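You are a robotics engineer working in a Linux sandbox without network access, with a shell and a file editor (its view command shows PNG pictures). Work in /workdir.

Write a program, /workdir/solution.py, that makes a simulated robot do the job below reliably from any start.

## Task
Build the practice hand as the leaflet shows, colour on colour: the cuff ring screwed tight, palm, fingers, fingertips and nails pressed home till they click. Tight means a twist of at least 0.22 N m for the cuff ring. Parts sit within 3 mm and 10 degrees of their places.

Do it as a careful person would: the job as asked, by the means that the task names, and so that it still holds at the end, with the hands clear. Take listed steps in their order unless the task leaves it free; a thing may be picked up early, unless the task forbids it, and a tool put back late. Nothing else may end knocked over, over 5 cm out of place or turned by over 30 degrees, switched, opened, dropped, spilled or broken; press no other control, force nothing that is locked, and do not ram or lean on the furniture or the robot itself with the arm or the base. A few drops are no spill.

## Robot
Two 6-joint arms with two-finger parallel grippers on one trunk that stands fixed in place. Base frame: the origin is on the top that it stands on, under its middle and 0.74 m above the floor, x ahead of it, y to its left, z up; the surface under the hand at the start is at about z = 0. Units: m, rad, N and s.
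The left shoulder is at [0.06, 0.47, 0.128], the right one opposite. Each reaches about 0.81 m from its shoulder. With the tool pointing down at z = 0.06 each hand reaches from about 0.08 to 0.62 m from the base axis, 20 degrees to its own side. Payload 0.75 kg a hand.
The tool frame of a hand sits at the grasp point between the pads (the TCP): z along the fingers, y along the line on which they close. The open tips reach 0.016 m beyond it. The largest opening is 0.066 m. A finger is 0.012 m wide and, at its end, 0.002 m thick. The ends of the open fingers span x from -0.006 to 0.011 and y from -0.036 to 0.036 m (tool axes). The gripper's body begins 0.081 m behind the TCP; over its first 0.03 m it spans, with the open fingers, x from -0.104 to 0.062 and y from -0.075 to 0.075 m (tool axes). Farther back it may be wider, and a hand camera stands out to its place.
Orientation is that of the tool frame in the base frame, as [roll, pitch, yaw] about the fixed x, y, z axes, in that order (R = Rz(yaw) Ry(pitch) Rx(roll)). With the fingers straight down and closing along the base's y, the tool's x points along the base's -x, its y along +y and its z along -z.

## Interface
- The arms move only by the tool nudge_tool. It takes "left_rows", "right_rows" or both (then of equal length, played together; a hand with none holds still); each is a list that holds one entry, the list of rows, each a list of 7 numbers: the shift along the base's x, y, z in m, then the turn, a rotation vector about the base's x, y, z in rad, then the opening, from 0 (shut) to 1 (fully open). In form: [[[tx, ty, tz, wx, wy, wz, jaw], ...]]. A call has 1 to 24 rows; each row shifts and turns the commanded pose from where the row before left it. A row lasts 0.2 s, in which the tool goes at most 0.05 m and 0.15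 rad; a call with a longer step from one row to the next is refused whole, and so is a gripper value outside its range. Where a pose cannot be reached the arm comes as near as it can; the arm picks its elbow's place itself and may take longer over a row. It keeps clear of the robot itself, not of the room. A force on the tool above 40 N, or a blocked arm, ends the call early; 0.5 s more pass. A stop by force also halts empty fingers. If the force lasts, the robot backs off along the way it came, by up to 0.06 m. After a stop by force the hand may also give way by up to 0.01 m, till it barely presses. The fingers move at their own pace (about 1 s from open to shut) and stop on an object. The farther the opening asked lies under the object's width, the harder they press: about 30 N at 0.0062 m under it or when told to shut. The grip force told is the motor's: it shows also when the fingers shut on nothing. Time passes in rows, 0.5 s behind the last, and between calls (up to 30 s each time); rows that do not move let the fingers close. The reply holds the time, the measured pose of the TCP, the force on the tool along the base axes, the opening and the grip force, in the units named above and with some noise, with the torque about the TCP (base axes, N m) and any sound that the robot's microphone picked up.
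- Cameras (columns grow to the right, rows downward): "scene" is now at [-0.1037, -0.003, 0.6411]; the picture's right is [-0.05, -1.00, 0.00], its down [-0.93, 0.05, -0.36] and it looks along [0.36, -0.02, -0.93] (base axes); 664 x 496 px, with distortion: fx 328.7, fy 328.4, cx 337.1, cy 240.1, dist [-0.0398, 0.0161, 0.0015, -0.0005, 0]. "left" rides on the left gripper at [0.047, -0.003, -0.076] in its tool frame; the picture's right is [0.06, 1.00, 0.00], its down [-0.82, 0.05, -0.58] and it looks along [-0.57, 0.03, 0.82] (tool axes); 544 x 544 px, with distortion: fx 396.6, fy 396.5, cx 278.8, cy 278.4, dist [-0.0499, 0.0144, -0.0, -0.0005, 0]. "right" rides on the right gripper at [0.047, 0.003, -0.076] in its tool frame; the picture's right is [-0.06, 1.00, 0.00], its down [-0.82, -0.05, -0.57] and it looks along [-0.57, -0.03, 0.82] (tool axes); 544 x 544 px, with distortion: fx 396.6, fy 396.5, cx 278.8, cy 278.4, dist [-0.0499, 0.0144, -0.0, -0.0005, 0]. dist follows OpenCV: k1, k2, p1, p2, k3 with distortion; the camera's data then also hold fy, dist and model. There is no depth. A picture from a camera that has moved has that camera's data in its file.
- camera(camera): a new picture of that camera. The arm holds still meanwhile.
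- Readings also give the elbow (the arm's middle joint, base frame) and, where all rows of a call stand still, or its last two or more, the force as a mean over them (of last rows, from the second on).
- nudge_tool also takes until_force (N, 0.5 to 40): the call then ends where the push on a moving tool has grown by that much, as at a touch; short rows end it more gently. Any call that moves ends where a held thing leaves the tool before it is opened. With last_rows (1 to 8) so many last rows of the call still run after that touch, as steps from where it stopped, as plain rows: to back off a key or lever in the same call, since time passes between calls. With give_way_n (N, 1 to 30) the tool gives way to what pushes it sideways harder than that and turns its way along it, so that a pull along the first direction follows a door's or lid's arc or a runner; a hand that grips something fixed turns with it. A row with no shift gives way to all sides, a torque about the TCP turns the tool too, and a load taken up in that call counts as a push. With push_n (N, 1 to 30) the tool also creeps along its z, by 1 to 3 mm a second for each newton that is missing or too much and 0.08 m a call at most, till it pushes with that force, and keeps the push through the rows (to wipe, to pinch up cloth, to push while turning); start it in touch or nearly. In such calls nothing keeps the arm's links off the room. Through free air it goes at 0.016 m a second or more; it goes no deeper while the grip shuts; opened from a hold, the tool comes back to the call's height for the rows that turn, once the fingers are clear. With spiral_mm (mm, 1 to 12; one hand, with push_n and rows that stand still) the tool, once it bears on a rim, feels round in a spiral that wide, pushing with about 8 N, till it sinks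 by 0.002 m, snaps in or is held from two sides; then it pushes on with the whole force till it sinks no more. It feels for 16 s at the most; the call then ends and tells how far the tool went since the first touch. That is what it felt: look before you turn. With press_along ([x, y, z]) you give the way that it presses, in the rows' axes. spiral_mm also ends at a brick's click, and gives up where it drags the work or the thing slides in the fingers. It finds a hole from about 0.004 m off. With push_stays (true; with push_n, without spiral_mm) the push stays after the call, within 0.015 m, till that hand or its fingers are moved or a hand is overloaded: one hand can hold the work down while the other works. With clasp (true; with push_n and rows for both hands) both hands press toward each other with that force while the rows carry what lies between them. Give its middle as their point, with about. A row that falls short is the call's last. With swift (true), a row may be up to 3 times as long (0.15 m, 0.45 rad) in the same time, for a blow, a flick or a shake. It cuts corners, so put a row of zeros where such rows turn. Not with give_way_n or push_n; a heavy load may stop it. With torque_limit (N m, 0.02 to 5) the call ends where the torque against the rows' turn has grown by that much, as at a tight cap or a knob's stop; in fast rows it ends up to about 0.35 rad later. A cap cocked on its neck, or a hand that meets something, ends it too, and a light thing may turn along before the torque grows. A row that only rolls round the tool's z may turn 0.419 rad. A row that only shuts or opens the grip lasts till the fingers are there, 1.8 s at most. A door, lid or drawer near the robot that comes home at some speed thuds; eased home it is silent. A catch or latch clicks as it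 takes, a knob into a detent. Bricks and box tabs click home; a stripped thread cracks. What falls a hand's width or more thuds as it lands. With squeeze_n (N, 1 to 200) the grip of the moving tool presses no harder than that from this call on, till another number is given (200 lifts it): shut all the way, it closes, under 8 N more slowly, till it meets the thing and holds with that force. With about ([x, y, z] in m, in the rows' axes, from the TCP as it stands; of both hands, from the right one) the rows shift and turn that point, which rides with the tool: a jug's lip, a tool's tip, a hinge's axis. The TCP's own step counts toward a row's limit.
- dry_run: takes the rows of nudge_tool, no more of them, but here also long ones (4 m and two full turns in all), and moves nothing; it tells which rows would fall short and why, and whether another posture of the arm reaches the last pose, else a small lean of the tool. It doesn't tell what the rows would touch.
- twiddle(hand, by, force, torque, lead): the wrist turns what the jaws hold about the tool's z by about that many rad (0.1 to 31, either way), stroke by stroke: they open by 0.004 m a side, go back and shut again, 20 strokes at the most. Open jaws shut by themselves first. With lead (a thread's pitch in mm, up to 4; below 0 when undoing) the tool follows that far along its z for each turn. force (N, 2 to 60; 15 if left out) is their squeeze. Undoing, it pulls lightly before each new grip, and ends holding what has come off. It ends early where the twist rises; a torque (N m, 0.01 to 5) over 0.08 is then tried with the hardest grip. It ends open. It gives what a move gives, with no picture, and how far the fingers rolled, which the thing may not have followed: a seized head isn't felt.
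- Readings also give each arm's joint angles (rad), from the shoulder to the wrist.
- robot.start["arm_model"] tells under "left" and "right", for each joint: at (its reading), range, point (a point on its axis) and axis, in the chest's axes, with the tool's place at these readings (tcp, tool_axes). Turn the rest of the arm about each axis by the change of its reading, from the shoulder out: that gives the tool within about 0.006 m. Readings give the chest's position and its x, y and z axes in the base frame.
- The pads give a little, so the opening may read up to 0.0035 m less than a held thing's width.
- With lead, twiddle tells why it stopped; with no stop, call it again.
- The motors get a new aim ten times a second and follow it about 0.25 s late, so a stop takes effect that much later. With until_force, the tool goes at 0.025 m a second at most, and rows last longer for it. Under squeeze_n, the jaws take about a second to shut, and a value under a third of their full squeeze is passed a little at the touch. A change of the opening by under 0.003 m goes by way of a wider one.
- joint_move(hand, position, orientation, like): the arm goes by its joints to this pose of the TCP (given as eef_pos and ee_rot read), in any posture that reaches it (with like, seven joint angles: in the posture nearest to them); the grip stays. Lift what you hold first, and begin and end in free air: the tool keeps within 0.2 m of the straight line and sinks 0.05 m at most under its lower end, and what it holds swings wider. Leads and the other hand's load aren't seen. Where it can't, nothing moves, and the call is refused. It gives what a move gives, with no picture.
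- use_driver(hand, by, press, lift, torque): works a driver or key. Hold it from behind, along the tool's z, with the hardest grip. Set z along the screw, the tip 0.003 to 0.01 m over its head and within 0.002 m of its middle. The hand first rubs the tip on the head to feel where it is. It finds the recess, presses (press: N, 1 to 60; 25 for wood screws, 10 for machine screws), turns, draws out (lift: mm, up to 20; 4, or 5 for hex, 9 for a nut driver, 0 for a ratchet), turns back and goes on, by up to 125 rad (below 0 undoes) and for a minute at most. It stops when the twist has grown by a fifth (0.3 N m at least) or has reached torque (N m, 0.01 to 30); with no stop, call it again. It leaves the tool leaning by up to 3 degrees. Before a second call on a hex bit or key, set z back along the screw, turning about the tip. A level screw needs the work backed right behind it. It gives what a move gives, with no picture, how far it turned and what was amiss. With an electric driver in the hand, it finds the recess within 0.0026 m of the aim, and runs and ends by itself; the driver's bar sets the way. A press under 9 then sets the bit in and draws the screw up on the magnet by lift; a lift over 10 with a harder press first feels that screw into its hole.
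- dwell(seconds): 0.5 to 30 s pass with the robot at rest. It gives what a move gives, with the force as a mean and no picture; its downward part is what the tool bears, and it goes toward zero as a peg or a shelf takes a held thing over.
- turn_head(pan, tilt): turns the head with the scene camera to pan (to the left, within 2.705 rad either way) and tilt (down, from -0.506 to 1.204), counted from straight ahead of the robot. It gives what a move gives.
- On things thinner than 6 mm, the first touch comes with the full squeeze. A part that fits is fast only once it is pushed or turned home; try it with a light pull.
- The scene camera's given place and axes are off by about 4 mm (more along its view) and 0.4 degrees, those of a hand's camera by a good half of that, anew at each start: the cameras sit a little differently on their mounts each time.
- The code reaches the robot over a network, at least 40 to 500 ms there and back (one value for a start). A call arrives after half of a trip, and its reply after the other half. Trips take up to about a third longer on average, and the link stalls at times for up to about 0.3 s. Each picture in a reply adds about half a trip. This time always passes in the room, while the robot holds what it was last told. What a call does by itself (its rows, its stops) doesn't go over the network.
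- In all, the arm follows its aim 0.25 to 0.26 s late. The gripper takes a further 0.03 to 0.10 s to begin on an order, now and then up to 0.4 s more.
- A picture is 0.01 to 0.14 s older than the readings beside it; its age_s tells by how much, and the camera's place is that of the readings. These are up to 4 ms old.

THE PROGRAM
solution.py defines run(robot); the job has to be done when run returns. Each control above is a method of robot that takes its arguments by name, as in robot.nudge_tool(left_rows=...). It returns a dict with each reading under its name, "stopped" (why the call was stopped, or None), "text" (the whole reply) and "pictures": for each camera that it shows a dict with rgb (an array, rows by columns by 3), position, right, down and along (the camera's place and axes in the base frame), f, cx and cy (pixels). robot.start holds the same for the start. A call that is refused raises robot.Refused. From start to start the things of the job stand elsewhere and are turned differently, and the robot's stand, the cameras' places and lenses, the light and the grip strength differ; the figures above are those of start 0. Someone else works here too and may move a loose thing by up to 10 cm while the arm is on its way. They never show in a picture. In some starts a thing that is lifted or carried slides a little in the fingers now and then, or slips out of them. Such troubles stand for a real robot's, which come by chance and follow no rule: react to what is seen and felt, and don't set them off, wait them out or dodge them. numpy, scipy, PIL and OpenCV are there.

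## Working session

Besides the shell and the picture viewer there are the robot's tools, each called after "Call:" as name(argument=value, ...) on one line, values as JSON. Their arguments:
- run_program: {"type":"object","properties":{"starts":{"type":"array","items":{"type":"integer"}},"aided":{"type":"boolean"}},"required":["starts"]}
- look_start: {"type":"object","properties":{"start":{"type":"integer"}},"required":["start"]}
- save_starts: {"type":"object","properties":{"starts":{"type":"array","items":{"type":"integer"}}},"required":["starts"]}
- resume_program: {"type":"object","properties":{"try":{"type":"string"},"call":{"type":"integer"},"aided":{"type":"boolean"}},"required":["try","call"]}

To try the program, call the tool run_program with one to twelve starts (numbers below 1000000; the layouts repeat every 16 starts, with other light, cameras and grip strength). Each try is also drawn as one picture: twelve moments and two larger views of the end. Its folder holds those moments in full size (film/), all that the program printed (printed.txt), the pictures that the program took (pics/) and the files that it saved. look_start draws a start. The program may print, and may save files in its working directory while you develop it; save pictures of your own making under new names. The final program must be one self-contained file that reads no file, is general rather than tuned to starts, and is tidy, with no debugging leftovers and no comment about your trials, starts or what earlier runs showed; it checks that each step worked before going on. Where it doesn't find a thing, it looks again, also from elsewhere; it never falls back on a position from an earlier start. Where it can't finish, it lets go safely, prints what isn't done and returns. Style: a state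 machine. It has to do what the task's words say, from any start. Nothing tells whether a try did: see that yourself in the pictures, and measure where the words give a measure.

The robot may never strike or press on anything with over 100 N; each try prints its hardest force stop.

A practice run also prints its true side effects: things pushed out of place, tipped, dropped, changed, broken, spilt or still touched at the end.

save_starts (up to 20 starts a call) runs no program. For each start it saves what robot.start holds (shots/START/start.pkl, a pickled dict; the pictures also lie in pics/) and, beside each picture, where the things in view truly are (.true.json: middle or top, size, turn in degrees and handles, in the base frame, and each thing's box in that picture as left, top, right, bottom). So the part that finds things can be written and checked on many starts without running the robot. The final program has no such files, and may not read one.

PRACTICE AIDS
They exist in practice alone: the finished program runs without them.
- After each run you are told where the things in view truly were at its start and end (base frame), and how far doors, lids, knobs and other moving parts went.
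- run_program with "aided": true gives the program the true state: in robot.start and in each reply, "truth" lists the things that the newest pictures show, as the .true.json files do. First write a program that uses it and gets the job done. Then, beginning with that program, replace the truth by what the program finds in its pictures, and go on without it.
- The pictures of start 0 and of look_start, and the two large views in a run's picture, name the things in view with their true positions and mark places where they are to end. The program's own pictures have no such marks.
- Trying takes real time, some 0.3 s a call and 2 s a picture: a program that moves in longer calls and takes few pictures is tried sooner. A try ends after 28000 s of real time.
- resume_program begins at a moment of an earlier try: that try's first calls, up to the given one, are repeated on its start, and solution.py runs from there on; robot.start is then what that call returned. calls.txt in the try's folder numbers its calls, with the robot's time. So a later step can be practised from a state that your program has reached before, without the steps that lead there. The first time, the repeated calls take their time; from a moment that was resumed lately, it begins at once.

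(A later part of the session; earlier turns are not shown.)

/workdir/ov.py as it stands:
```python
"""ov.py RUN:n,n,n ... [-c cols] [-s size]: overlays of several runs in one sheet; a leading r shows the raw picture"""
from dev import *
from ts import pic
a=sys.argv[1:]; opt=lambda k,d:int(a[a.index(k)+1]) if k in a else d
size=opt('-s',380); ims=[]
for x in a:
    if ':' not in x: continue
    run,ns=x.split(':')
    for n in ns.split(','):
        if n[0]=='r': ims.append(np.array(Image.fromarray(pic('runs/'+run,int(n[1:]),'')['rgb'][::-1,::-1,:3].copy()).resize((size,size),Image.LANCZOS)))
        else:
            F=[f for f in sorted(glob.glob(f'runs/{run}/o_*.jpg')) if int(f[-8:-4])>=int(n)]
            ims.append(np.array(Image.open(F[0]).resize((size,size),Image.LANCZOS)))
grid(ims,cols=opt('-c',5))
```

```bash
cd /workdir && python3 lg.py 054_start1092 700 930 -v | cut -c1-260 | head -150
```

```text
  look 700 r ok |purple nail m0.41 n124 d[0.6,-0.1,-0.1,0,-0.1,0.5]
    let_go no truth
#700 CHOOSE the purple nail
#700 APPROACH the blue nail r 0.3 L16 b180
  look 703 r ok |blue nail m0.56 n138 d[0.4,1.9,-0.4,0,0,-0.8]
  look 703 r ok |blue nail m0.56 n139 d[0,0,0,0,0,-0.1]
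#703 GRASP the blue nail
  look 705 r ok |blue nail m0.61 n153 d[0,-0.4,-0.3,0,0,-0.2]
    settle 708 [-0.1,0.8,-0.5]
    grip 709 w3.1 f24
  look 712 r ok |blue nail m0.62 n85 d[-2,0.2,-0.4,0.5,5.1,-1.5]
  look 712 r ok |nail board m0.92 n95 d[-0.1,-0.9,0,0,0,1.7]
    lift True in hand [-1.2,2,-1.8,-4.4,-0.7,3] w2.7
#712 CARRY the blue nail r 0.3 L16 b180
  look 714 r ok |blue nail m0.61 n69 d[-0.1,0,0,-0.6,-0.2,-0.1]
  look 714 r ok |blue nail m0.62 n70 d[0,0,-0.1,-0.3,0,-0.2] |blue tip m0.70 n186 d[-0.6,0.4,-0.4,0,-0.1,0.1]
#714 PUT the blue nail
   [715 nudge_tool] heard: thud stopped in row 1 (right hand): the held thing left the tool; RESET
the blue nail: the right arm was stopped: stopped in row 1 (right hand): the held thing left the tool
#715 RECOVER the blue nail
    grip 716 w0 f18
    grip 717 w0 f18
#720 SURVEY the blue nail
  recognise 745 [0.26 0.26 0.02] 0.013 ('blue nail',0.94,87) 0.6s
  look 745 l ok |blue nail m0.66 n82 d[0.1,-0.2,-0.3,0.1,-0.2,0]
    run missing [] bad [('base',[-5.2,-1,-6.4],1,0),('red finger',[-5.8,-1.6,-4.9],0,0),('green finger',[-5.6,-1,-4.2],0,0),('wrist',[-5,-0.9,-6.2],1,0),('blue finger',[-
#747 CHOOSE the blue nail
#747 APPROACH the green nail r 0.4 L24 b180
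  look 750 r ok |green nail m0.60 n146 d[0.8,0.6,0.4,0.1,0,-0.6]
  look 750 r ok |green nail m0.59 n144 d[0,0,0,0,0,-0.1]
#750 GRASP the green nail
  look 752 r ok |green nail m0.67 n166 d[-0.3,-0.3,-0.3,0,0,0.1]
    settle 755 [-0.9,-0.2,-0.2]
    grip 756 w2.7 f25
  look 759 r ok |green nail m0.80 n117 d[-1.4,0.1,-0.3,0.6,2.7,-1.8]
  look 759 r ok |nail board m0.91 n122 d[-0.6,-0.5,0.1,0,0,1]
    lift True in hand [0.4,1.5,0,-1.9,-0.5,2.7] w2.7
#759 CARRY the green nail r 0.4 L24 b180
  look 761 r ok |green nail m0.62 n102 d[-0.1,0.1,0.1,0,0,0]
  look 761 r ok |green nail m0.59 n103 d[0,0,0,-0.1,0,-0.1] |green tip m0.73 n174 d[-0.9,0.5,0.3,0,0,0.1]
#761 PUT the green nail
  look 763 r ok |green nail m0.54 n98 d[0.4,-0.2,0,-0.4,-0.6,-0.1]
  look 763 r ok |green nail m0.52 n97 d[0,0,0,0,-0.1,-0.1] |green tip m0.75 n166 d[-0.4,0,-0.3,-0.1,0,-0.1]
    settle 768 [-0.3,0.5,0.7]
    lower 771 off [-0.1,0.4,3.2,0.8,0.2,0.1] F [1,2,8] w2.7
   [772 nudge_tool] heard: snap
    push 772 off [1.1,0.6,-0.7,0.4,-0.2,-0.2] F [0,2,9] w2.7 lag [-0.2,1.2,0.4,-1.2,0.4,0.3]
    press 772 off [1.1,0.6,-0.7,0.4,-0.2,-0.2] F [0,2,9] w2.7
    press 772 off [1.1,0.6,-0.7,0.4,-0.2,-0.2] F [0,2,9] w2.7
#772 LET_GO the green nail
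  look 777 r ok |green nail m0.59 n144 d[0.1,0.5,-0.4,0,0.1,1.2]
    let_go TRUE green nail [0,1,-1,1] tilt 0
#777 CHOOSE the green nail
#777 APPROACH the red nail r 0.2 L16 b0
  look 781 r ok |red nail m0.70 n113 d[-0.1,-0.5,0,0,0,0.6]
  look 781 r ok |red nail m0.70 n114 d[0,0,0,0,0,0.1]
#781 GRASP the red nail
  look 783 r ok |red nail m0.72 n132 d[0.1,-0.1,0.1,0,0,0.2]
    settle 786 [0.4,-0.4,-1]
    grip 787 w3.6 f24
  look 790 r ok |red nail m0.74 n76 d[-1.7,-0.5,-0.2,-1.1,2.8,1.7]
  look 790 r ok |nail board m0.68 n234 d[-0.1,0.1,1.4,0.3,-0.4,-0.6]
    lift True in hand [0,-1.7,-1.4,2.1,-1,-2.8] w3.4
#790 CARRY the red nail r 0.2 L16 b0
  look 792 r ok |red nail m0.58 n69 d[0,0,0,0,0.2,0.2]
  look 792 r ok |red nail m0.59 n70 d[0,0,-0.1,-0.1,0.1,0.1] |red tip m0.74 n226 d[0,-0.9,-1.7,-0.3,0.1,1]
#793 PUT the red nail
  look 795 r ok |red nail m0.67 n65 d[0,0,0,-0.1,0.2,0]
  look 795 r ok |red nail m0.52 n111 d[0,0,0,0.2,0,0] |red tip m0.60 n231 d[-0.2,-0.1,0.1,-0.1,0,0.4]
    settle 797 [-0.5,0.4,-0.2]
    lower 800 off [0.3,0.9,2.6,0.4,0.1,-0.1] F [-1,1,9] w3.4
   [801 nudge_tool] heard: snap
    push 801 off [0.1,0.8,-0.4,0.2,0.1,-0.1] F [1,1,8] w3.4 lag [-0.1,1.1,0.7,0.4,-0.1,0.3]
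    press 801 off [0.1,0.8,-0.4,0.2,0.1,-0.1] F [1,1,8] w3.4
#801 LET_GO the red nail
  look 806 r ok |red nail m0.52 n153 d[0.1,0,-0.7,-0.3,0.1,0.1]
    let_go TRUE red nail [-1,1,0,0] tilt 2
#806 CHOOSE the red nail
#806 APPROACH the blue nail l 17.6 L90 b270 ->(0.01,-0.00)
  look 811 l ok |blue nail m0.69 n88 d[-0.7,1,-0.3,-1.3,-0.9,0.3]
  look 811 l ok |blue nail m0.68 n90 d[0,0,0,-0.1,-0.1,0]
#811 GRASP the blue nail
  look 813 l ok |blue nail m0.63 n112 d[-0.2,0.4,0,-0.1,0,0]
    settle 816 [-0.3,-0.4,0.6]
    touch_ground [0.5,0.5,-0.4,-0.1,0.2,0.1] low 10.5
    grip 819 w0 f18
the blue nail: the blue nail is not where it was
#819 RECOVER the blue nail
#822 SURVEY the blue nail
  look 827 l ok |blue nail m0.59 n99 d[4.1,1.4,1.8,-0.1,-1.4,10.4]
    run missing [] bad [('base',[-5.5,-1.4,-6.4],1,0),('red finger',[-6.1,-2,-4.9],0,0),('green finger',[-5.8,-1.2,-4.2],1,0),('yellow finger',[-6.1,-2.2,-4.8],1,0),('wri
#827 CHOOSE the blue nail
#827 APPROACH the blue nail l 17.5 L-90 b90 ->(0.01,-0.00)
  look 830 l ok |blue nail m0.76 n97 d[1.5,0.6,-1,-0.2,-0.1,2.8]
  look 830 l ok |blue nail m0.76 n96 d[0.1,0,-0.2,0.1,0,0.1]
#830 GRASP the blue nail
  look 832 l ok |blue nail m0.74 n116 d[-0.1,0.2,-0.1,0.3,-0.2,0]
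    settle 838 [0.4,-1,1.1]
    touch_ground [-0.2,1.3,-0.8,0.4,0.2,0.1] low 10.7
    grip 841 w0 f18
the blue nail: the blue nail is not where it was
#841 RECOVER the blue nail
#844 SURVEY the blue nail
  look 849 l FAIL |blue nail m0.07 n107 d[0,0,0,0,0,0]
  look 851 l FAIL |blue nail m0.06 n101 d[0,0,0,0,0,0]
  look 853 l ok |blue nail m0.18 n101 d[1.6,-6,0,-0.2,-0.2,-0.2]
    run missing [] bad [('base',[-5.5,-1.4,-6.4],1,0),('red finger',[-6.1,-2,-4.9],0,0),('green finger',[-5.8,-1.2,-4.2],1,0),('yellow finger',[-6.1,-2.2,-4.8],1,0),('wri
#853 CHOOSE the blue nail
#853 APPROACH the blue nail l 21.9 L90 b270 ->(0.01,-0.00)
  look 858 l FAIL |blue nail m0.15 n93 d[0,0,0,0,0,0]
  look 858 l FAIL |blue nail m0.16 n91 d[0,0,0,0,0,0]
the blue nail: the blue nail is not where it was
#858 RECOVER the blue nail
#861 SURVEY the blue nail
  look 867 l FAIL |blue nail m0.08 n99 d[0,0,0,0,0,0]
  look 869 l FAIL |blue nail m0.13 n92 d[0,0,0,0,0,0]
  look 871 l ok |blue nail m0.31 n95 d[0.8,15.7,0.9,-8.7,-17.4,28.8]
    run missing [] bad [('base',[-5.5,-1.4,-6.4],1,0),('red finger',[-6.1,-2,-4.9],0,0),('green finger',[-5.8,-1.2,-4.2],1,0),('yellow finger',[-6.1,-2.2,-4.8],1,0),('wri
#871 CHOOSE the blue nail
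#871 APPROACH the blue nail l 19.3 L107 b279 ->(0.25,0.23)
  look 875 l FAIL |blue nail m0.07 n95 d[0,0,0,0,0,0]
  look 875 l ok |blue nail m0.67 n94 d[3.8,5.8,-1.6,8.9,22.6,34.8]
  look 875 l ok |blue nail m0.64 n97 d[0,0,-0.1,0.4,0.4,0.1]
#875 CHOOSE the blue nail
#875 APPROACH the blue nail l 31.9 L-87 b126 ->(0.30,0.23)
  look 879 l ok |blue nail m0.70 n93 d[0.4,0.2,1,0.8,-0.7,0]
  look 879 l ok |blue nail m0.71 n93 d[0,0,0.1,0.3,-0.2,0]
#879 RAKE the blue nail
  look 881 l ok |blue nail m0.68 n115 d[0,0,0.1,0.1,-0.6,0]
    grip 884 w0 f19
    settle 884 [-0.1,-0.4,0.3]
    touch_ground [-3.5,3.5,4.2,0.7,1,0] low 13.1
#890 SURVEY the blue nail
  recognise 918 [0.28 0.24 0.02] 0.010 ('blue nail',0.87,90) 0.3s
  look 918 l ok |blue nail m0.62 n97 d[0.1,0.1,0.3,0.7,0.3,-0.2]
    run missing [] bad [('base',[-5.5,-1.5,-6.4],1,0),('red finger',[-6,-2,-4.9],0,0),('green finger',[-5.7,-1.2,-4.2],1,0),('yellow finger',[-6,-2.2,-4.8],1,0),('wrist',
#920 CHOOSE the blue nail
#920 APPROACH the blue nail l 19.7 L-95 b95 ->(0.27,0.22)
  look 923 l ok |blue nail m0.78 n92 d[0.1,0,-0.8,0.5,-0.7,-0.4]
  look 923 l ok |blue nail m0.79 n92 d[0,0,0,0.6,-0.6,-0.1]
#923 RAKE the blue nail
  look 925 l ok |blue nail m0.71 n111 d[0.1,0.2,-0.3,0,0.1,0.1]
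    grip 928 w0 f17
    settle 929 [0.6,-0.1,0.5]
    touch_ground [-2.2,1.8,1.2,0.4,0.4,0.1] low 14.6
```

```bash
cd /workdir && sed -n 1,330p src/k_work.py
```

```text
# ---------------------------------------------------------------- handling the parts

PUSH = 2.5              # N, one step of pressing
PUSHES = dict(wrist=1, ring=1, palm=8, finger=6, tip=6, nail=9)     # the most steps that a part gets
EMPTY = 0.0005          # the most that jaws shut on nothing read
THIN_END = 0.0017       # what jaws read at most that have only a nail's free end
TAPER = 0.22            # how much thinner a nail gets along its length there
SUNK = np.array([0.0005, 0.0003, 0.001, 1.5 * DEG, 3 * DEG, 1.5 * DEG])
REST = 1.5              # N, left on a clicked part so that the hand does not pull it off again
FEELERS = (0, 0, 0, 1.3, -1.3, 2.5, -2.5)      # mm off the aim along the line of sight, try by try
NAIL_FEELERS = ((0, 0.4), (0, 1.2), (0, -0.4), (1.3, 0.4), (-1.3, 0.4), (0, 2.1), (0, -1.2), (0, 0.4))  # in the slot's frame
BEARING = 6.0           # N with which the jaws' ends feel for the table
RING_REST = 0.004       # how much higher the ring lies before it is screwed
UNSCREWED = np.array([0.0007, 0.0007, 0.001, 1.2 * DEG, 1.2 * DEG, 1 * DEG])
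PITCH = 0.002
WIND_UP = 4.5 * DEG     # how far the wrist winds up before the base follows
TIGHT = 0.36            # N m over what the turning hand's own friction reads
HOLD_DOWN = 12.0        # N on the ring, so that the base does not turn along


class Lost(Trouble):
    """A thing does not show where it should."""

    def __init__(self, thing):
        super().__init__(f"the {thing.name} is not where it was")
        self.thing = thing


def find_again(world, arm, things, spread):
    """A look at the things, the first of which may have been shifted meanwhile.
    A nail seen edge-on hardly shows; then what it stands in has to do."""
    view, first = arm.picture(), things[0]
    for share in (0.4, 1.5):
        world.belief.loosen(first.chain()[-1], spread * share)
        if world.look(view, things) or first.kind == "nail" and first.on and world.look(view, [first.on]):
            return view
    raise Lost(first)


class Handling:
    """One arm takes one part to its goal."""

    def __init__(self, world, thing, move):
        self.world, self.thing, self.move, self.aborted = world, thing, move, False
        self.nail, self.clicks_before, self.knocked = thing.kind == "nail", world.ears.clicks, False
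        self.slot = (thing.on, thing.T) if self.nail and thing.on is world["nail board"] else None
        self.first_width = self.sunk = 0.0
        self.prick_ears()

    @property
    def arm(self):
        return self.move.arm

    # taking

    def grasp_pose(self):
        return self.thing.place @ self.move.hold.pose

    def approach(self):
        """Brings the open jaws before the part. False if it is turned otherwise than thought."""
        world, arm, thing = self.world, self.arm, self.thing
        take_turn(world, arm)
        arm.sync()
        travel(world, arm, arm.joints_at(back_off(self.grasp_pose(), 0.055)), self.move.hold.gape / OPENING)
        before, spread = thing.place, resting_spread(thing.chain()[-1].T)
        recheck(world, find_again(world, arm, [thing], spread), thing, spread)
        return norm(gap(thing.place, before) * np.repeat((1 / 0.015, 1 / (12 * DEG)), 3)) < 1

    def close_in(self):
        """A last look, then the hand goes to the part; to rake it, with shut jaws."""
        arm, thing = self.arm, self.thing
        arm.go(back_off(self.grasp_pose(), 0.025))
        find_again(self.world, arm, [thing], resting_spread(thing.chain()[-1].T) / 4)
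        for distance in (0.012, 0.004):
            arm.go(back_off(self.grasp_pose(), distance), pace=0.4, jaw=arm.jaw * (self.move.hold.width > 0))

    def grasp(self):
        self.shut_jaws()
        self.take_over()

    def shut_jaws(self):
        arm, thing = self.arm, self.thing
        self.close_in()
        if not arm.settle(self.grasp_pose(), PADS, 0.001, 4):
            raise Lost(thing)
        if self.nail and thing.on is None:
            self.touch_ground()
            arm.relax(BEARING / 2)
        arm.grip(0)
        if not max(self.move.hold.width - 0.006, EMPTY) < arm.width < self.move.hold.width + 0.004:
            raise Lost(thing)

    def take_over(self):
        """From now on the part rides in the jaws, which have centred it."""
        arm, thing = self.arm, self.thing
        T = inv(arm.T) @ thing.place
        T = shifted(T, (0, -(T @ self.move.hold.pose)[1, 3], 0))
        self.world.put(thing.name, T, about_pads(T, PINCHED if self.nail else GRIPPED), arm)
        arm.held, self.first_width, self.sunk = thing, arm.width, 0.0

    def touch_ground(self):
        """A nail lies so flat that the jaws' ends must come down till they bear."""
        arm, T, depth = self.arm, self.grasp_pose(), self.arm.sinking(BEARING)
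        for _ in range(int(0.012 / depth) + 2):
            height = arm.T[2, 3]
            arm.go(shifted(T, (height - T[2, 3] - depth) * UP), pace=0.1, free=False)
            if height - arm.T[2, 3] < 0.3 * depth:
                break

    def rake(self):
        """Draws the nail along under the shut jaws. How it lies afterwards has to be found out."""
        arm = self.arm
        self.close_in()
        arm.grip(0)
        arm.settle(shifted(self.grasp_pose(), 0.003 * UP), PADS, 0.001, 3)
        self.touch_ground()
        start, way = arm.T, (self.goal - self.thing.place)[:3, 3] * (1, 1, 0)
        self.world.forget(self.thing)
        arm.follow([arm.joints_at(shifted(start, t * way - arm.sinking(BEARING) * UP))
                    for t in np.linspace(0, 1 + 0.006 / norm(way), 16)], free=False)
        arm.relax()
        for distance in (0.01, 0.04):
            arm.go(back_off(shifted(start, way), distance), pace=0.4)

    def draw_board(self):
        """Slides a board a little by its peg."""
        world, arm, board = self.world, self.arm, self.thing
        self.shut_jaws()
        start, way = arm.T, (self.goal - board.place)[:3, 3] * (1, 1, 0)
        arm.go(shifted(start, way - 0.001 * UP), 0.005, pace=0.1, free=False)
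        world.put(board.name, shifted(board.T, (arm.T - start)[:3, 3] * (1, 1, 0)), STANDING / 2)
        withdraw(world, arm)
        find_again(world, arm, [board], STANDING / 3)

    def lift(self):
        """False if the part turns out to be held otherwise than planned."""
        arm, start = self.arm, self.arm.T
        for height in (0.008, 0.03):
            arm.go(shifted(start, height * UP), pace=0.3, free=height > 0.01)
        view = arm.picture()
        if not self.see_held(view) and self.move.hold.width < 2 * THIN:
            raise Lost(self.thing)
        if self.slot:
            self.check_board(view, start)
        return norm(gap(inv(self.thing.T), self.move.hold.pose)[3:]) < 10 * DEG

    def check_board(self, view, start):
        """A nail that jams in its slot takes the board along; then both are put back."""
        world, arm, (board, slot) = self.world, self.arm, self.slot
        world.belief.loosen(board, STANDING / 3)
        if not world.look(view, [board], alone=True) and board.seen > 40:
            arm.go(start, 0.005, pace=0.2, free=False)
            world.put(self.thing.name, slot, IN_SLOT, board)
            arm.held = None
            raise Lost(board)

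    def see_held(self, view):
        """Measures how the part sits in the jaws, where it may have slid. False if the jaws hide it."""
        world, thing = self.world, self.thing
        if self.arm.width < EMPTY:
            raise Lost(thing)
        if self.nail and self.arm.width < min(self.first_width - 0.0005, THIN_END):
            self.follow_down()
        if self.knocked and self.nail:
            thing.T, self.knocked = pivoted_pose(world, view, thing), False
        slid = slid_pose(world, view, thing)
        if slid is None:
            world.belief.loosen(thing, about_pads(thing.T, CREPT))
        else:
            world.put(thing.name, slid, about_pads(slid, 1.5 * GRIPPED), self.arm)
        shows = world.look(view, [thing], alone=True)
        if not shows and not self.nail:
            raise Lost(thing)
        return shows

    def follow_down(self):
        """A nail that slides out of the jaws hardly shows it in the picture, but they close on its taper."""
        thing, more = self.thing, min((self.first_width - self.arm.width) / TAPER, 0.0065) - self.sunk
        if more > 0.001:
            thing.T, self.sunk, self.knocked = thing.T @ pose(-more * UP), self.sunk + more, True
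            self.world.belief.loosen(thing, about_pads(thing.T, SUNK))

    def hand_over(self, offer):
        """The other hand takes a nail by its flat sides, out of the jaws that have it by its edges."""
        world, giver, taker = self.world, self.arm, self.move.on
        hold = Hold(inv(self.move.goal), THIN, gape(THIN))
        take_turn(world, giver)
        travel(world, giver, giver.joints_at(offer))
        self.see_held(giver.picture())
        taker.sync()
        travel(world, taker, taker.joints_at(self.thing.place @ back_off(hold.pose, 0.1)), hold.gape / OPENING)
        if not any(self.pluck(taker, hold, deeper * MM) for deeper in (0, 2.5, 4.5)):
            raise Trouble("the other hand does not get hold of it")
        self.move, giver.held = self.move._replace(arm=taker, hold=hold), None
        self.take_over()
        giver.grip(loosened(giver.width))
        for distance in (0.015, 0.07):
            giver.go(giver.T @ pose(-distance * UP), pace=0.4)
        park(world, giver)
        self.see_held(taker.picture())

    def pluck(self, taker, hold, deeper):
        """One try to shut the taker's jaws on the offered nail. If it fails they go back.
        Jaws that have only its thin end read as empty, so later tries reach deeper."""
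        world, thing = self.world, self.thing

        def go(distance, pace):
            taker.go(thing.place @ back_off(hold.pose, distance), pace=pace)

        for distance in (0.055, 0.025):
            go(distance, 0.7)
            world.belief.loosen(thing, about_pads(thing.T, OFFERED))
            world.look(taker.picture(), [thing], alone=True)
        thing.T = thing.T @ pose(-deeper * UP)
        go(0.012, 0.4)
        go(0.004, 0.4)
        if taker.settle(thing.place @ hold.pose, PADS, 0.001, 4):
            taker.grip(0)
            if EMPTY < taker.width < hold.width + 0.003:
                return True
        taker.grip(hold.gape)
        go(0.025, 0.4)
        go(0.1, 0.7)
        self.see_held(self.arm.picture())
        return False

    # putting

    @property
    def goal(self):
        return self.move.goal if self.move.on is None else self.move.on.place @ self.move.goal

    @property
    def entry(self):
        return 0.0 if self.move.on is None else ENTRY[self.thing.kind]

    @property
    def bottom(self):
        return RING_REST * (self.thing.kind == "ring" and self.move.final)

    @property
    def clicks(self):
        return self.move.final and self.thing.name in CLICKING

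    @property
    def error(self):
        return self.thing.place[:3, 3] - self.goal[:3, 3]

    def prick_ears(self):
        self.held_before = self.world.ears.holding

    @property
    def clicked(self):
        return self.clicks and self.world.ears.holding > self.held_before

    def tool_at(self, height, aside=0):
        return shifted(self.goal, height * UP + aside) @ inv(self.thing.T)

    def carry(self):
        """Brings the part over its goal, high enough to touch nothing before it has looked."""
        world, arm = self.world, self.arm
        take_turn(world, arm)
        for _ in range(3):
            heights = self.entry + HOVER + np.arange(0.01, 0.07, 0.01)
            q = arm.joints_at(np.array([self.tool_at(height) for height in heights]))
            room = Space(world, arm, load=self.thing).room_at(np.nan_to_num(q), [arm.width])
            merit = np.where(leeway(q) > 0, np.minimum(room, 0.009) - 0.02 * heights, -1)
            travel(world, arm, q[merit.argmax()] if merit.max() > -1 else arm.joints_at(self.tool_at(self.entry + HOVER)))
            self.aim(STANDING / 3)
            if norm(self.error[:2]) < 0.015 and norm(gap(self.thing.place, self.goal)[3:]) < 12 * DEG:
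                break
        while self.error[2] > self.entry + HOVER + 0.02:
            arm.go(self.tool_at(self.error[2] - 0.015))

    def aim(self, spread):
        """Looks at the held part together with what it goes on, or else with the nearest thing joined to that."""
        world, view = self.world, self.arm.picture()
        held = [self.thing] * self.see_held(view)
        if self.move.on is None:
            return
        root, seat = self.move.on.chain()[-1], self.goal[:3, 3]
        joined = [thing for thing in world.in_sight(view) if root in thing.chain()]
        joined.sort(key=lambda thing: (thing is not self.move.on) * norm(thing.middle - seat))
        for share in (1, 3):
            world.belief.loosen(root, spread * share)
            if any(world.look(view, held + [landmark], alone=True) for landmark in joined[:6]):
                return
        raise Lost(self.move.on)

    def lower(self, bottom, aside=0):
        """Goes down in short steps, till the part is there or does not follow."""
        stride = 0.004 if self.nail and not self.move.final else 0.006
        while not self.clicked and self.error[2] > bottom + 0.001:
            before = self.error[2]
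            self.arm.go(self.tool_at(max(before - stride, bottom - 0.002), aside), pace=0.1, free=False)
            if before - self.error[2] < 0.001:
                break

    def feelers(self):
        """How far off its aim the part is brought down, try by try."""
        if self.nail:
            return MM * np.array(NAIL_FEELERS) @ self.goal[:3, :2].T
        return MM * np.outer(FEELERS, level(heading(self.goal[:3, 3] - (self.arm.T @ self.arm.eye)[:3, 3])))

    def insert(self):
        """Finds the way into the seat; where the part lands on the rim, it is lifted and aimed anew."""
        world, arm, thing, entry = self.world, self.arm, self.thing, self.entry
        deep = min(entry - 0.0018, self.bottom + 0.008) if self.move.final else 0.0028
        for aside in self.feelers():
            arm.go(self.tool_at(entry + HOVER, -0.0015 * self.nail * self.goal[:3, 1]))
            self.aim(STANDING / 30)
            arm.go(self.tool_at(entry + 0.006, aside), pace=0.3)
            self.prick_ears()
            arm.settle(self.tool_at(entry + 0.0025, aside), thing.T[:3, 3], 0.0007, 5)
            self.lower(self.bottom, aside)
            landed, self.knocked = self.error[2], True
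            if self.nail and self.clicks and landed > 0.003:
                self.press(2)
            if self.clicked or self.error[2] < deep:
                if not self.move.final or self.press_home():
                    return
            elif abs(landed - entry) < 0.0022:
                world.touch(thing, self.move.on, landed - entry, 0.0005)
            if not self.draw_out():
                return
        raise Trouble(f"the {thing.name} does not go in")

    def press(self, pushes):
        """Presses down harder and harder. The soft wrist would shove the part aside; that is taken back as it shows."""
        arm, point = self.arm, PADS if self.nail else self.thing.T[:3, 3]
```

```bash
cd /workdir && python3 ov.py 054_start1092:813,827,832,875,881,925 -c 2>&1 | tail -3; grep -n "rake\|Rake\|raking\|RAKE" src/g_plan.py; sed -n 1,466p src/g_plan.py
```

```text
    a=sys.argv[1:]; opt=lambda k,d:int(a[a.index(k)+1]) if k in a else d
                                       ~^^^^^^^^^^^^^^
IndexError: list index out of range
288:    def raking(self, thing, onward):
355:            rake = self.raking(thing, onward) if thing.kind == "nail" and thing.on is None else NO_MOVE
356:            detour = min(self.dragging(thing, taking, onward), rake, key=lambda move: move.cost)
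# ---------------------------------------------------------------- choosing holds, order and places

ENTRY = dict(wrist=0.012, ring=0.056, palm=0.013, finger=0.009, tip=0.009, nail=0.0064)  # length of the way in
HOVER = 0.011           # the height over the way in from which a part is aimed
PAD_MIDDLE = 0.0024
EYE = (0.047, 0.0, -0.076)      # about where a hand's camera sits in the tool's frame
BEARINGS = np.arange(36) * 10 * DEG
ROLL_HEIGHT = dict(base=0.0315, ring=0.0385)     # of the grasp point while the hand turns these

THIN = 0.003            # a nail between its flat sides
HANDOVER = 3.0          # what it costs to pass a nail from hand to hand
RAKING = 9.0            # and to draw it over the table

Hold = namedtuple("Hold", "pose width gape")
Move = namedtuple("Move", "cost arm hold on goal final")     # the goal is on that thing, that hand or the table
NO_MOVE = Move(np.inf, *[None] * 5)


def kind_of(name):
    return name.rpartition(" ")[2]


def relay_cost(name):
    """What it costs to set a part down and take it anew; a nail has to find a narrow slot for that."""
    return 7.0 if kind_of(name) == "nail" else 4.0


def earlier_than(name):
    return PARTS[:PARTS.index(next(step for step in STEPS if name in step)[0])]


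def leaning(bearing, lean):
    """The tool pointing down, then leant toward the bearing; the camera is below it for a lean above 0."""
    return rot_z(bearing) @ rot_y(-lean) @ DOWN


def hold_at(point, turn, depth):
    return pose(np.asarray(point) - turn @ (PAD_MIDDLE, 0, depth), turn)


def back_off(T, distance):
    """Away from the work: half up, half back along the fingers."""
    way = UP - T[..., :3, 2]
    return shifted(T, distance * way / norm(way)[..., None])


def grips_of(name):
    """Rows of: grip point, width, depth in the jaws (all mm), bearings allowed, and {lean: cost}.
    The steep holds are for parts that lie; the square ones only for dragging those or for handing them over."""
    kind, flat, edge, round_ = kind_of(name), (0, 18), (9, 27), range(36)
    upright = {-15: 1.2, 0: 0.4, 12: 0.05, 24: 0, 35: 0.3, 45: 0.9}
    steep, square = {-68: 2.0, -60: 2.2, 50: 2.0, 55: 1.8, 60: 1.8, 66: 2.2}, {-90: 3.0, 78: 3.0, 90: 3.0, 105: 3.3}
    if kind == "wrist":
        return [((0, 0, 27), 33, 6, flat, {0: 0.1, 12: 0, 24: 0.2, 35: 0.6, **steep, **square}),
                ((0, 0, 27), 40, 6, (7, 8, 9, 10, 11, 25, 26, 27, 28, 29), {12: 2.5, **steep, **square})]
    if kind == "ring":
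        return [((0, 0, 9), 57.6, 9.5, round_, {0: 0, 15: 1, 30: 1.5})]
    if kind == "palm":
        return [((2, 0, 78), 24, 6, flat, {-15: 0.8, 0: 0, 12: 0.05, 24: 0.3, 35: 0.8}),
                ((-9, -2, 103), 56.4, 11, edge, {**steep, 74: 2.4}),
                ((0.5, 0, 4), 43, 11, edge, {90: 3.0, 105: 3.0})]
    if kind == "board":
        return [((*DIM["palm peg"][:2], 17.5), DIM["palm peg"][4], 11, flat, {0: 0.1, 12: 0, 24: 0.3})]
    size = DIM[name]
    if kind == "finger":
        return [((0, 0, 18), 2 * size[0], 8, round_, upright),
                ((0.9 * size[2], 0, size[3] - 7), 2 * size[1], 11, round_, {**steep, **square})]
    if kind == "tip":
        return [((0, 0, 17), 2 * size[1], 8, round_, upright),
                ((0, 0, size[2] - 4), 2 * size[1], 11, round_, {**steep, **square})]
    slim = {-32: 7.5, -24: 7, -12: 6, 0: 3, 8: 0.5, 16: 0, 24: 0, 32: 0.3, 40: 1.2}
    return [((0, 1.5 - size[1], 26.5), THIN / MM, 8, flat, slim),
            ((0, -1.6, 8), size[0], 17, edge, {-102: 9, -90: 4.3, -78: 9, 78: 9, 90: 4, 102: 9})]


class Holds:
    """The ways to hold a part: the tool's poses in the part's frame."""

    def __init__(self, name):
        rows = [(point, width, depth, bearings, lean, cost)
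                for point, width, depth, bearings, leans in grips_of(name) for lean, cost in leans.items()]
        self.all_round = np.array([hold_at(np.array(point) * MM, leaning(BEARINGS, lean * DEG), depth * MM)
                                   for point, _, depth, _, lean, _ in rows])
        self.row, self.bearing = np.array([(r, b) for r, row in enumerate(rows) for b in row[3]]).T
        self.poses = self.all_round[self.row, self.bearing]
        self.row_width = np.array([row[1] for row in rows]) * MM
        self.width = self.row_width[self.row]
        self.lean, self.cost = np.array([row[4:] for row in rows], float)[self.row].T
        if kind_of(name) == "finger":       # jaws that close along a finger's bend tilt it
            self.cost = self.cost + 0.6 * np.abs(DIM[name][2] * np.sin(BEARINGS[self.bearing]))
        self.poor_view = np.select([np.abs(self.lean) > 75, self.lean >= 50, self.lean < -50], [np.inf, 4, 1.5], 0)

    def __getitem__(self, k):
        return Hold(self.poses[k], self.width[k], gape(self.width[k]))


holds_of = lru_cache(None)(Holds)


def gape(width):
    return np.minimum(width + 0.015, OPENING)


def loosened(width):
    return np.minimum(width + 0.008, OPENING)


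def way_to_take(T):
    return [T, back_off(T, 0.025), back_off(T, 0.055), shifted(T, 0.03 * UP)]


def way_to_seat(T, kind):
    above = shifted(T, (ENTRY[kind] + HOVER) * UP)
    return [T, above, back_off(above, 0.02), back_off(T, 0.035)]


@lru_cache(None)
def goal_of(name):
    """A part's place in the base's frame."""
    if name == "base":
        return np.eye(4)
    parent, T = seat_of(name)
    return goal_of(parent) @ T


@lru_cache(None)
def crowding(name, other):
    """The room that each hold on a part leaves to another part of the hand, on the way to its seat."""
    holds = holds_of(name)
    if other == seat_of(name)[0] and kind_of(name) == "nail":
        return np.full(len(holds.poses), PLENTY)
    blocks = Obstacles(blocks_of(shape_of(other), goal_of(other)))
    return np.min([blocks.hand_room(T, [holds.width, loosened(holds.width)])
                   for T in way_to_seat(goal_of(name) @ holds.poses, kind_of(name))[::3]], 0)


@lru_cache(None)
def hiding(name, other):
    """What it costs each hold on a part that another part of the hand hides it while it is aimed."""
    target = goal_of(name)[:3, 3] + HOVER * UP
    eyes = carry(shifted(goal_of(name) @ holds_of(name).poses, (ENTRY[kind_of(name)] + HOVER) * UP), [EYE])[:, 0]
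    sights = np.linspace(target, eyes, 20, axis=1)[:, 1:]
    blocks = Obstacles(blocks_of(shape_of(other), goal_of(other)))
    return 2.5 * (blocks.room(sights, 0.001) < 0) * (other != seat_of(name)[0])


def over_axis(arm, point, roll=0.0):
    """The tool pointing down with the last joint's axis through this point."""
    turn = leaning(heading(point - arm.shoulder) - roll, 0)
    return pose(point + turn @ (arm.flange[:3, 3] * (1, 1, 0)), turn)


class Planner:
    """Costs are arrays over arms and holds; an infinite one rules a way out."""

    def __init__(self, world):
        self.world, self.failures = world, []

    def space(self, arm, gone, more=()):
        return Space(self.world, arm, [thing for thing in self.world.things.values() if thing.name in gone], more)

    def grudge(self, name, arm):
        """What speaks against each hold on the part, because one like it has failed."""
        poses = holds_of(name).poses
        return sum(2.5 * np.exp(-((poses - move.hold.pose)[:, :3, :3] ** 2).sum((1, 2)) / 0.3)
                   for failed, move in self.failures if failed == name and move.arm is arm)

    def pegs(self, thing):
        """For a lying nail the jaws go deeper than its hold says; as much taller are the pegs on the boards."""
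        boards = [board for board in self.world.things.values() if board.kind == "board"]
        return [(shifted(T, 0.005 * UP), half + 0.002, radius) for board in boards
                for T, half, radius in blocks_of(board.shape, board.place)[1:] if thing.kind == "nail" and thing.on is None]

    def taking(self, thing, gone=(), more=()):
        holds, costs = holds_of(thing.name), []
        T = thing.place @ holds.poses
        downward = T[:, 2, 2] < -np.cos(50 * DEG) if tilt_of(thing.place) > 1 else np.ones(len(T), bool)
        for arm in self.world.arms:
            cost, width = np.full(len(T), np.inf), holds.width[downward]
            space = self.space(arm, [thing.name, *gone], [*more, *self.pegs(thing)])
            cost[downward] = space.strain(way_to_take(T[downward]), [width, gape(width)])
            costs.append(cost + holds.cost + self.grudge(thing.name, arm))
        return np.array(costs)

    @staticmethod
    def reaching(name, base, spaces, wanted):
        """The cost of bringing a part to its seat, with the wanted holds."""
        holds = holds_of(name)
        wanted = wanted & np.isfinite(holds.poor_view)
        costs, width = np.full((2, len(wanted)), np.inf), holds.width[wanted]
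        way = way_to_seat(base @ goal_of(name) @ holds.poses[wanted], kind_of(name))
        for cost, space in zip(costs, spaces):
            cost[wanted] = space.strain(way, [width, loosened(width)]) if wanted.any() else np.inf
        return costs + holds.poor_view

    @staticmethod
    def any_spin(name, costs):
        """The ring may go on turned any way: for each hold, the cheapest one that differs only by a spin."""
        holds, best = holds_of(name), np.indices(costs.shape)[1]
        for row in np.unique(holds.row) if name == "ring" else ():
            alike = np.flatnonzero(holds.row == row)
            best[:, alike] = alike[costs[:, alike].argmin(1), None]
        return np.take_along_axis(costs, best, 1), best

    def seating(self, thing):
        parent = seat_of(thing.name)[0]
        spaces = [self.space(arm, [thing.name] + [parent] * (thing.kind == "nail")) for arm in self.world.arms]
        hidden = np.max([hiding(thing.name, other) for other in [parent, *filter(self.world.is_seated, PARTS)]
                         if other != thing.name], 0)
        return hidden + self.reaching(thing.name, self.world["base"].place, spaces, crowding(thing.name, parent) > TIGHTEST)

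    def rolling(self, name, base):
        """The arm that can turn the base or the ring farthest at one go, and the ends of its stroke."""
        strokes = [(arm, self.space(arm, ["base", "wrist", "ring"]).free_roll(
            over_axis(arm, base[:3, 3] * (1, 1, 0) + ROLL_HEIGHT[name] * UP))) for arm in self.world.arms]

        def merit(arm, ends):
            return np.ptp(ends[:, 5]) + min(leeway(ends.mean(0)), 0.3) - 0.3 * is_parked(arm)

        return max(((arm, ends) for arm, ends in strokes if ends is not None), default=None, key=lambda s: merit(*s))

    def stances(self, thing):
        """Places to stand a part, and the turns that it may have at each."""
        if thing.kind != "nail":
            return self.free_spots(thing, norm(thing.shape.points[:, :2]).max()), np.ones(36, bool)
        nails = [t.place[:3, 3] for t in self.world.things.values() if t.kind == "nail" and t is not thing]
        slots = [self.world["nail board"].place @ slot_of(k) for k in range(5)]
        return [T for T in slots if all(norm(nail - T[:3, 3]) > 0.03 for nail in nails)], np.arange(36) % 18 == 0

    def free_spots(self, thing, radius):
        world = self.world
        others = [t for t in world.things.values() if t is not thing]
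        grid = np.array([(x, y, 0.012) for x in np.arange(0.05, 0.46, 0.015) for y in np.arange(-0.36, 0.37, 0.015)])
        grid = grid[[cv2.pointPolygonTest(world.table, (x, y), True) > 0.01 for x, y, _ in grid]]
        blocks = furniture(world)[1:] + world.strangers + [b for t in others for b in blocks_of(t.shape, t.place)]
        room = Obstacles(blocks).room(grid[:, None], radius, 0.05)
        spots, merit = [], np.where(room > 0.012, room - 0.03 * np.abs(grid[:, 1]), -1)
        while merit.max() > -1 and len(spots) < 20:
            spots.append(grid[merit.argmax()] * (1, 1, 0))
            merit[norm(grid - spots[-1]) < 0.06] = -1
        return [pose(spot) for spot in spots]

    def standing(self, thing, spots, turns):
        """The cost of holding the part at each stance, over arms, holds, spots and turns."""
        holds = holds_of(thing.name)
        around = (holds.bearing[:, None] + np.arange(36)) % 36
        wanted = np.zeros(holds.all_round.shape[:2], bool)
        usable = np.isfinite(holds.poor_view)
        wanted[holds.row[usable, None], around[usable][:, turns]] = True
        T = np.array(spots)[:, None] @ holds.all_round[wanted]
        width = holds.row_width[np.nonzero(wanted)[0]]
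        costs = np.full((2, len(spots)) + wanted.shape, np.inf)
        for cost, arm in zip(costs, self.world.arms):
            space = self.space(arm, [thing.name] + ["nail board"] * (thing.kind == "nail"))
            cost[:, wanted] = space.strain(way_to_take(T)[::2], [gape(width)])
        return np.where(turns, costs[:, :, holds.row[:, None], around], np.inf).transpose(0, 2, 1, 3)

    def holding(self, thing):
        """In place of the cost of taking a part: the hold that it is in, which costs nothing."""
        costs = np.full((2, len(holds_of(thing.name).poses)), np.inf)
        unlike = ((holds_of(thing.name).poses - inv(thing.T))[:, :3] * (1, 1, 1, 10)) ** 2
        costs[self.world.arms.index(thing.on), unlike.sum((1, 2)).argmin()] = 0
        return costs

    def lying(self, thing, spots, onward):
        """The part laid down at each spot in every direction, what each arm and hold pays for being there,
        and what it costs to go on from there."""
        holds, turns = holds_of(thing.name), rot_z(BEARINGS[::3]) @ thing.place[:3, :3]
        heights = np.array([ground_under(self.world, spot) for spot in spots]) - (thing.shape.points @ turns[0, 2]).min()
        lies = pose((spots[:, None] - turns @ thing.shape.middle) * (1, 1, 0) + heights[:, None, None] * UP, turns)
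        downward = np.flatnonzero((thing.place @ holds.poses)[:, 2, 2] < -np.cos(50 * DEG))
        costs = np.full(lies.shape[:2] + onward.shape, np.inf)
        for a, arm in enumerate(self.world.arms):
            costs[..., a, downward] = self.space(arm, [thing.name], self.pegs(thing)).strain(
                way_to_take(lies[:, :, None] @ holds.poses[downward])[::2], [gape(holds.width[downward])])
        return lies, costs, (costs + holds.cost + onward).min((2, 3))

    def dragging(self, thing, taking, onward):
        """A lying part that no hand can stand up where it is, is first laid down somewhere better."""
        spots = self.free_spots(thing, norm(thing.shape.high - thing.shape.middle))[:20 if thing.kind == "nail" else 8]
        if not spots:
            return NO_MOVE
        lies, costs, rest = self.lying(thing, np.array(spots)[:, :3, 3], onward)
        costs = relay_cost(thing.name) + taking + costs + rest[..., None, None]
        spot, turn, a, k = np.unravel_index(costs.argmin(), costs.shape)
        return Move(costs.min(), self.world.arms[a], holds_of(thing.name)[k], None, lies[spot, turn], False)

    def raking(self, thing, onward):
        """A nail that lies too close to something is drawn into the open, under the end of the shut jaws."""
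        world, place = self.world, thing.place
        top = np.r_[carry(place, (0, 0, 0.007))[:2], carry(place, thing.shape.points)[:, 2].max()]
        ways = np.array([far * level(a) for a in BEARINGS[::2] for far in (0.035, 0.07, 0.11, 0.16)])
        shares = np.linspace(0.012 / norm(ways), 1 + 0.015 / norm(ways), 30).T
        track = top + 0.004 * UP + shares[..., None] * ways[:, None]
        on_table = [cv2.pointPolygonTest(world.table, tuple(top[:2] + way[:2]), False) > 0 for way in ways]
        ways = ways[(self.space(world.arms[0], [thing.name], self.pegs(thing)).room(track, 0.008) > 0) & on_table]
        if not len(ways):
            return NO_MOVE
        steps = np.array([ground_under(world, top + way) != ground_under(world, top) for way in ways])
        rest = np.minimum(self.lying(thing, top + ways, onward)[2], 30).mean(1) + 15 * norm(ways) + 5 * steps
        bearing, lean, roll = (DEG * a.ravel() for a in np.meshgrid(range(0, 360, 20), (5, 20, 35, 50), range(0, 360, 90)))
        turn = leaning(bearing, lean) @ rot_z(roll)
        end = (PAD_MIDDLE, 0, 0.0156) - np.clip(6 * turn[:, 2], -1, 1) * (0.005, 0.0018, 0)
        start, best = pose(top - np.einsum("kij,kj->ki", turn, end), turn), NO_MOVE
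        for arm in world.arms:
            space = self.space(arm, [thing.name])
            coming = RAKING + 2 * lean + space.strain([back_off(start, far) for far in (0.025, 0.055)], [0.02])
            for k in np.argsort(rest)[:12]:
                costs = coming + rest[k] + space.strain([shifted(start, t * ways[k]) for t in np.linspace(0, 1, 5)], [0])
                if costs.min() < best.cost:
                    hold = Hold(inv(place) @ start[costs.argmin()], 0, 0.02)
                    best = Move(costs.min(), arm, hold, None, shifted(place, ways[k]), False)
        return best

    def board_shift(self):
        """If a nail stands so close to an arm's foot that the jaws hardly fit: the move that draws its board clear."""
        world, board = self.world, self.world["nail board"]
        nails, feet = [t for t in world.riders(board) if t.kind == "nail"], Obstacles(furniture(world)[4:])
        places = np.array([[nail.place[:3, 3] for nail in nails]])
        if not nails or feet.room(places, 0)[0] > 0.028:
            return NO_MOVE
        turns = np.arange(8) * 45 * DEG
        ways = 0.024 * rot_z(turns) @ board.place[:3, 0]
        outline = carry(board.place, np.stack(np.meshgrid(*[np.linspace(-0.5, 0.5, 15)] * 2, 0.5), -1).reshape(-1, 3)
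                        * DIM["board"] * MM)
        others = Obstacles(furniture(world)[1:4] + world.strangers + [
            b for t in world.things.values() if board not in t.chain() for b in blocks_of(t.shape, t.place)])
        merit = feet.room(places + ways[:, None], 0, 0.036) - 0.006 * np.abs(np.sin(turns))
        merit[others.room(outline + ways[:, None], 0) < 0.004] = -1
        if merit.max() < feet.room(places, 0)[0] + 0.004:
            return NO_MOVE
        costs = self.taking(board)
        a, k = np.unravel_index(costs.argmin(), costs.shape)
        goal = shifted(board.place, ways[merit.argmax()])
        return Move(costs[a, k], world.arms[a], holds_of(board.name)[k], None, goal, False)

    def move(self, thing, taking, direct=True):
        """The next thing to do with a part: which arm holds it how, and whether it must be set down first."""
        world, holds, price = self.world, holds_of(thing.name), relay_cost(thing.name)
        seating, alike = self.any_spin(thing.name, self.seating(thing))
        onward, relay = seating, np.full(seating.shape + (1, 1), np.inf)
        if not direct or (taking + seating).min() > price + taking.min() + seating.min():
            spots, turns = self.stances(thing)
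            standing = self.standing(thing, spots, turns) if spots else relay
            for _ in range(2):
                relay = price + standing + np.minimum((standing + (holds.cost + onward)[..., None, None]).min((0, 1)), 100)
                onward = np.minimum(seating, relay.min((2, 3)))
        if not direct:
            onward, seating = relay.min((2, 3)), seating + np.inf
        passed_to, taken = np.isinf(holds.poor_view) & (direct and thing.kind == "nail"), (holds.cost + onward)[::-1]
        onward = np.where(passed_to, HANDOVER + taken.min(1)[:, None], onward)
        a, k = np.unravel_index((taking + onward).argmin(), taking.shape)
        cost, arm = taking[a, k] + onward[a, k], world.arms[a]
        if cost > 20 and tilt_of(thing.place) > 1:
            rake = self.raking(thing, onward) if thing.kind == "nail" and thing.on is None else NO_MOVE
            detour = min(self.dragging(thing, taking, onward), rake, key=lambda move: move.cost)
            if detour.cost < cost:
                return detour
        if passed_to[k]:
            return Move(cost, arm, holds[k], world.arms[1 - a], inv(holds.poses[taken[a].argmin()]), False)
        if onward[a, k] == seating[a, k]:
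            parent, T = seat_of(thing.name)
            return Move(cost, arm, holds[k], world[parent], T @ holds.poses[alike[a, k]] @ inv(holds.poses[k]), True)
        spot, turn = np.unravel_index(relay[a, k].argmin(), relay.shape[2:])
        T = spots[spot] @ pose(turn=rot_z(BEARINGS[turn]))
        on = world["nail board"] if thing.kind == "nail" else None
        return Move(cost, arm, holds[k], on, T if on is None else inv(on.place) @ T, False)

    def meeting(self, thing, move):
        """The tool's pose at which a held part is offered to the other hand."""
        giver, taker, hold = move.arm, move.on, inv(move.goal)
        across = heading(taker.shoulder - giver.shoulder)
        bearing, lean, roll = (DEG * a.ravel() for a in np.meshgrid((-30, 0, 30), (30, 45, 60), np.arange(0, 360, 20)))
        points = np.stack(np.meshgrid((0.16, 0.24, 0.32, 0.4), (-0.08, 0, 0.08), (0.1, 0.17, 0.24, 0.32)), -1)
        offers = pose(points.reshape(-1, 1, 3), leaning(across + bearing, lean) @ rot_z(roll)).reshape(-1, 4, 4)
        offers = offers[(offers @ thing.T @ hold)[:, :3, 2] @ level(across) < -0.4]
        costs = 4 * offers[:, 2, 3]
        for arm, way in ((giver, [offers, offers @ pose(-0.08 * UP)]),
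                         (taker, [offers @ thing.T @ back_off(hold, distance) for distance in (0, 0.1)])):
            unusual = norm(np.nan_to_num(arm.joints_at(way[0]) - PARKED)[:, 3:5])
            costs += self.space(arm, [thing.name]).strain(way, [OPENING]) + unusual
        if np.isinf(costs.min()):
            raise Unreachable("the hands have no room to meet")
        return offers[costs.argmin()]

    def shedding(self, thing, move):
        """The last resort for a held part: the upright hand leaves it on a free spot, just as it hangs in the jaws."""
        turns = leaning(BEARINGS, 0) @ thing.T[:3, :3]
        low = (thing.shape.points @ turns[0, 2]).min()
        goals = pose(np.reshape(self.free_spots(thing, 0.03), (-1, 1, 4, 4))[..., :3, 3] - low * UP, turns)
        costs = self.space(move.arm, [thing.name]).strain(way_to_take(shifted(goals @ inv(thing.T), 0.01 * UP)), [OPENING])
        costs += 0.2 * np.arange(len(goals))[:, None]
        if np.isinf(costs).all():
            raise Unreachable("there is no place for it")
        return move._replace(on=None, goal=goals.reshape(-1, 4, 4)[costs.argmin()], final=False)

    def pressing(self, thing):
        """The move that takes hold of a part where it is seated."""
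        holds, costs = holds_of(thing.name), self.seating(thing)
        a, k = np.unravel_index((costs + holds.cost).argmin(), costs.shape)
        return Move(costs[a, k], self.world.arms[a], holds[k], thing.on, seat_of(thing.name)[1], True)

    def fetching(self, name, base=None):
        """The cost of getting a part into each hold, with a rough price for going by way of the table.
        With the base's pose, the hand as it is built by then stands in the way."""
        if name not in self.world.things:
            return np.tile(holds_of(name).cost, (2, 1))
        built = [] if base is None else [block for part in earlier_than(name)
                                         for block in blocks_of(shape_of(part), base @ goal_of(part))]
        taking = self.taking(self.world[name], earlier_than(name), built)
        detour = np.minimum(taking.min(1), 8) + relay_cost(name) + 1
        detour = detour[:, None] + 30 * np.isinf(taking).all(1)[:, None] if kind_of(name) == "nail" else detour.min()
        return np.minimum(taking, detour + holds_of(name).cost)

    def order(self, names, base, fetching):
        """The cost and the order of one step's parts, found by taking the hand apart again."""
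        step = next(step for step in STEPS if names[0] in step)
        there = ["base"] + earlier_than(names[0]) + [name for name in step if name not in names]
        spaces = [self.space(arm, PARTS + ["base"]) for arm in self.world.arms]

        def bother(name, before):
            others = there + [other for other in before if other != name]
            return (pinch(np.min([crowding(name, other) for other in others], 0))
                    + np.max([hiding(name, other) for other in others], 0))

        ways = {name: fetching[name] + self.any_spin(name, self.reaching(name, base, spaces, bother(name, []) < np.inf))[0]
                for name in names}

        def cost(name, before):
            return min((ways[name] + bother(name, before)).min(), 100)

        left, order, total = list(names), [], 0.0
        while left:
            last = min(left, key=lambda name: cost(name, left) - cost(name, []))
            total += cost(last, left)
            left.remove(last)
            order.insert(0, last)
        return total, order

    def place_for_base(self):
        """How the base should be turned for all that is to come; it is shifted only where turning does not do."""
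        world, now = self.world, self.world["base"].place
        fetching, turns = {name: self.fetching(name) for name in PARTS}, wrap(np.arange(24) * 15 * DEG)

        def cost(base):
            stroke = self.rolling("ring", base)
            fetching.update({name: self.fetching(name, base) for name in STEPS[-1]})
            return ((100 if stroke is None else 6 / np.ptp(stroke[1][:, 5]))
                    + sum(self.order(step, base, fetching)[0] for step in STEPS))

        def best_at(spot):
            poses = pose(spot, rot_z(turns) @ now[:3, :3])
            costs = np.array([cost(base) for base in poses])
            brink = np.clip(np.maximum(np.roll(costs, 1), np.roll(costs, -1)) - costs, 0, 15)
            costs += 0.3 * brink + 0.7 * (turns != 0) + np.abs(turns) / 4
            return costs.min(), poses[costs.argmin()]

        least, best = best_at(now[:3, 3])
        if least < 60:
            return best
        blocks = furniture(world)[1:] + world.strangers + [
            b for t in world.things.values() if t.name != "base" for b in blocks_of(t.shape, t.place)]
        spots = world.base_home + 0.036 * np.array([level(a) for a in np.arange(8) * 45 * DEG])
        room = Obstacles(blocks).room(np.linspace(now[:3, 3], spots, 4, axis=1)[:, 1:] + 0.008 * UP, DIM["base"][0] * MM)
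        spot = min([now[:3, 3], *spots[room > 0.01]], key=lambda spot: cost(pose(spot, best[:3, :3])))
        return min((least, best), best_at(spot), key=lambda option: option[0])[1]
```

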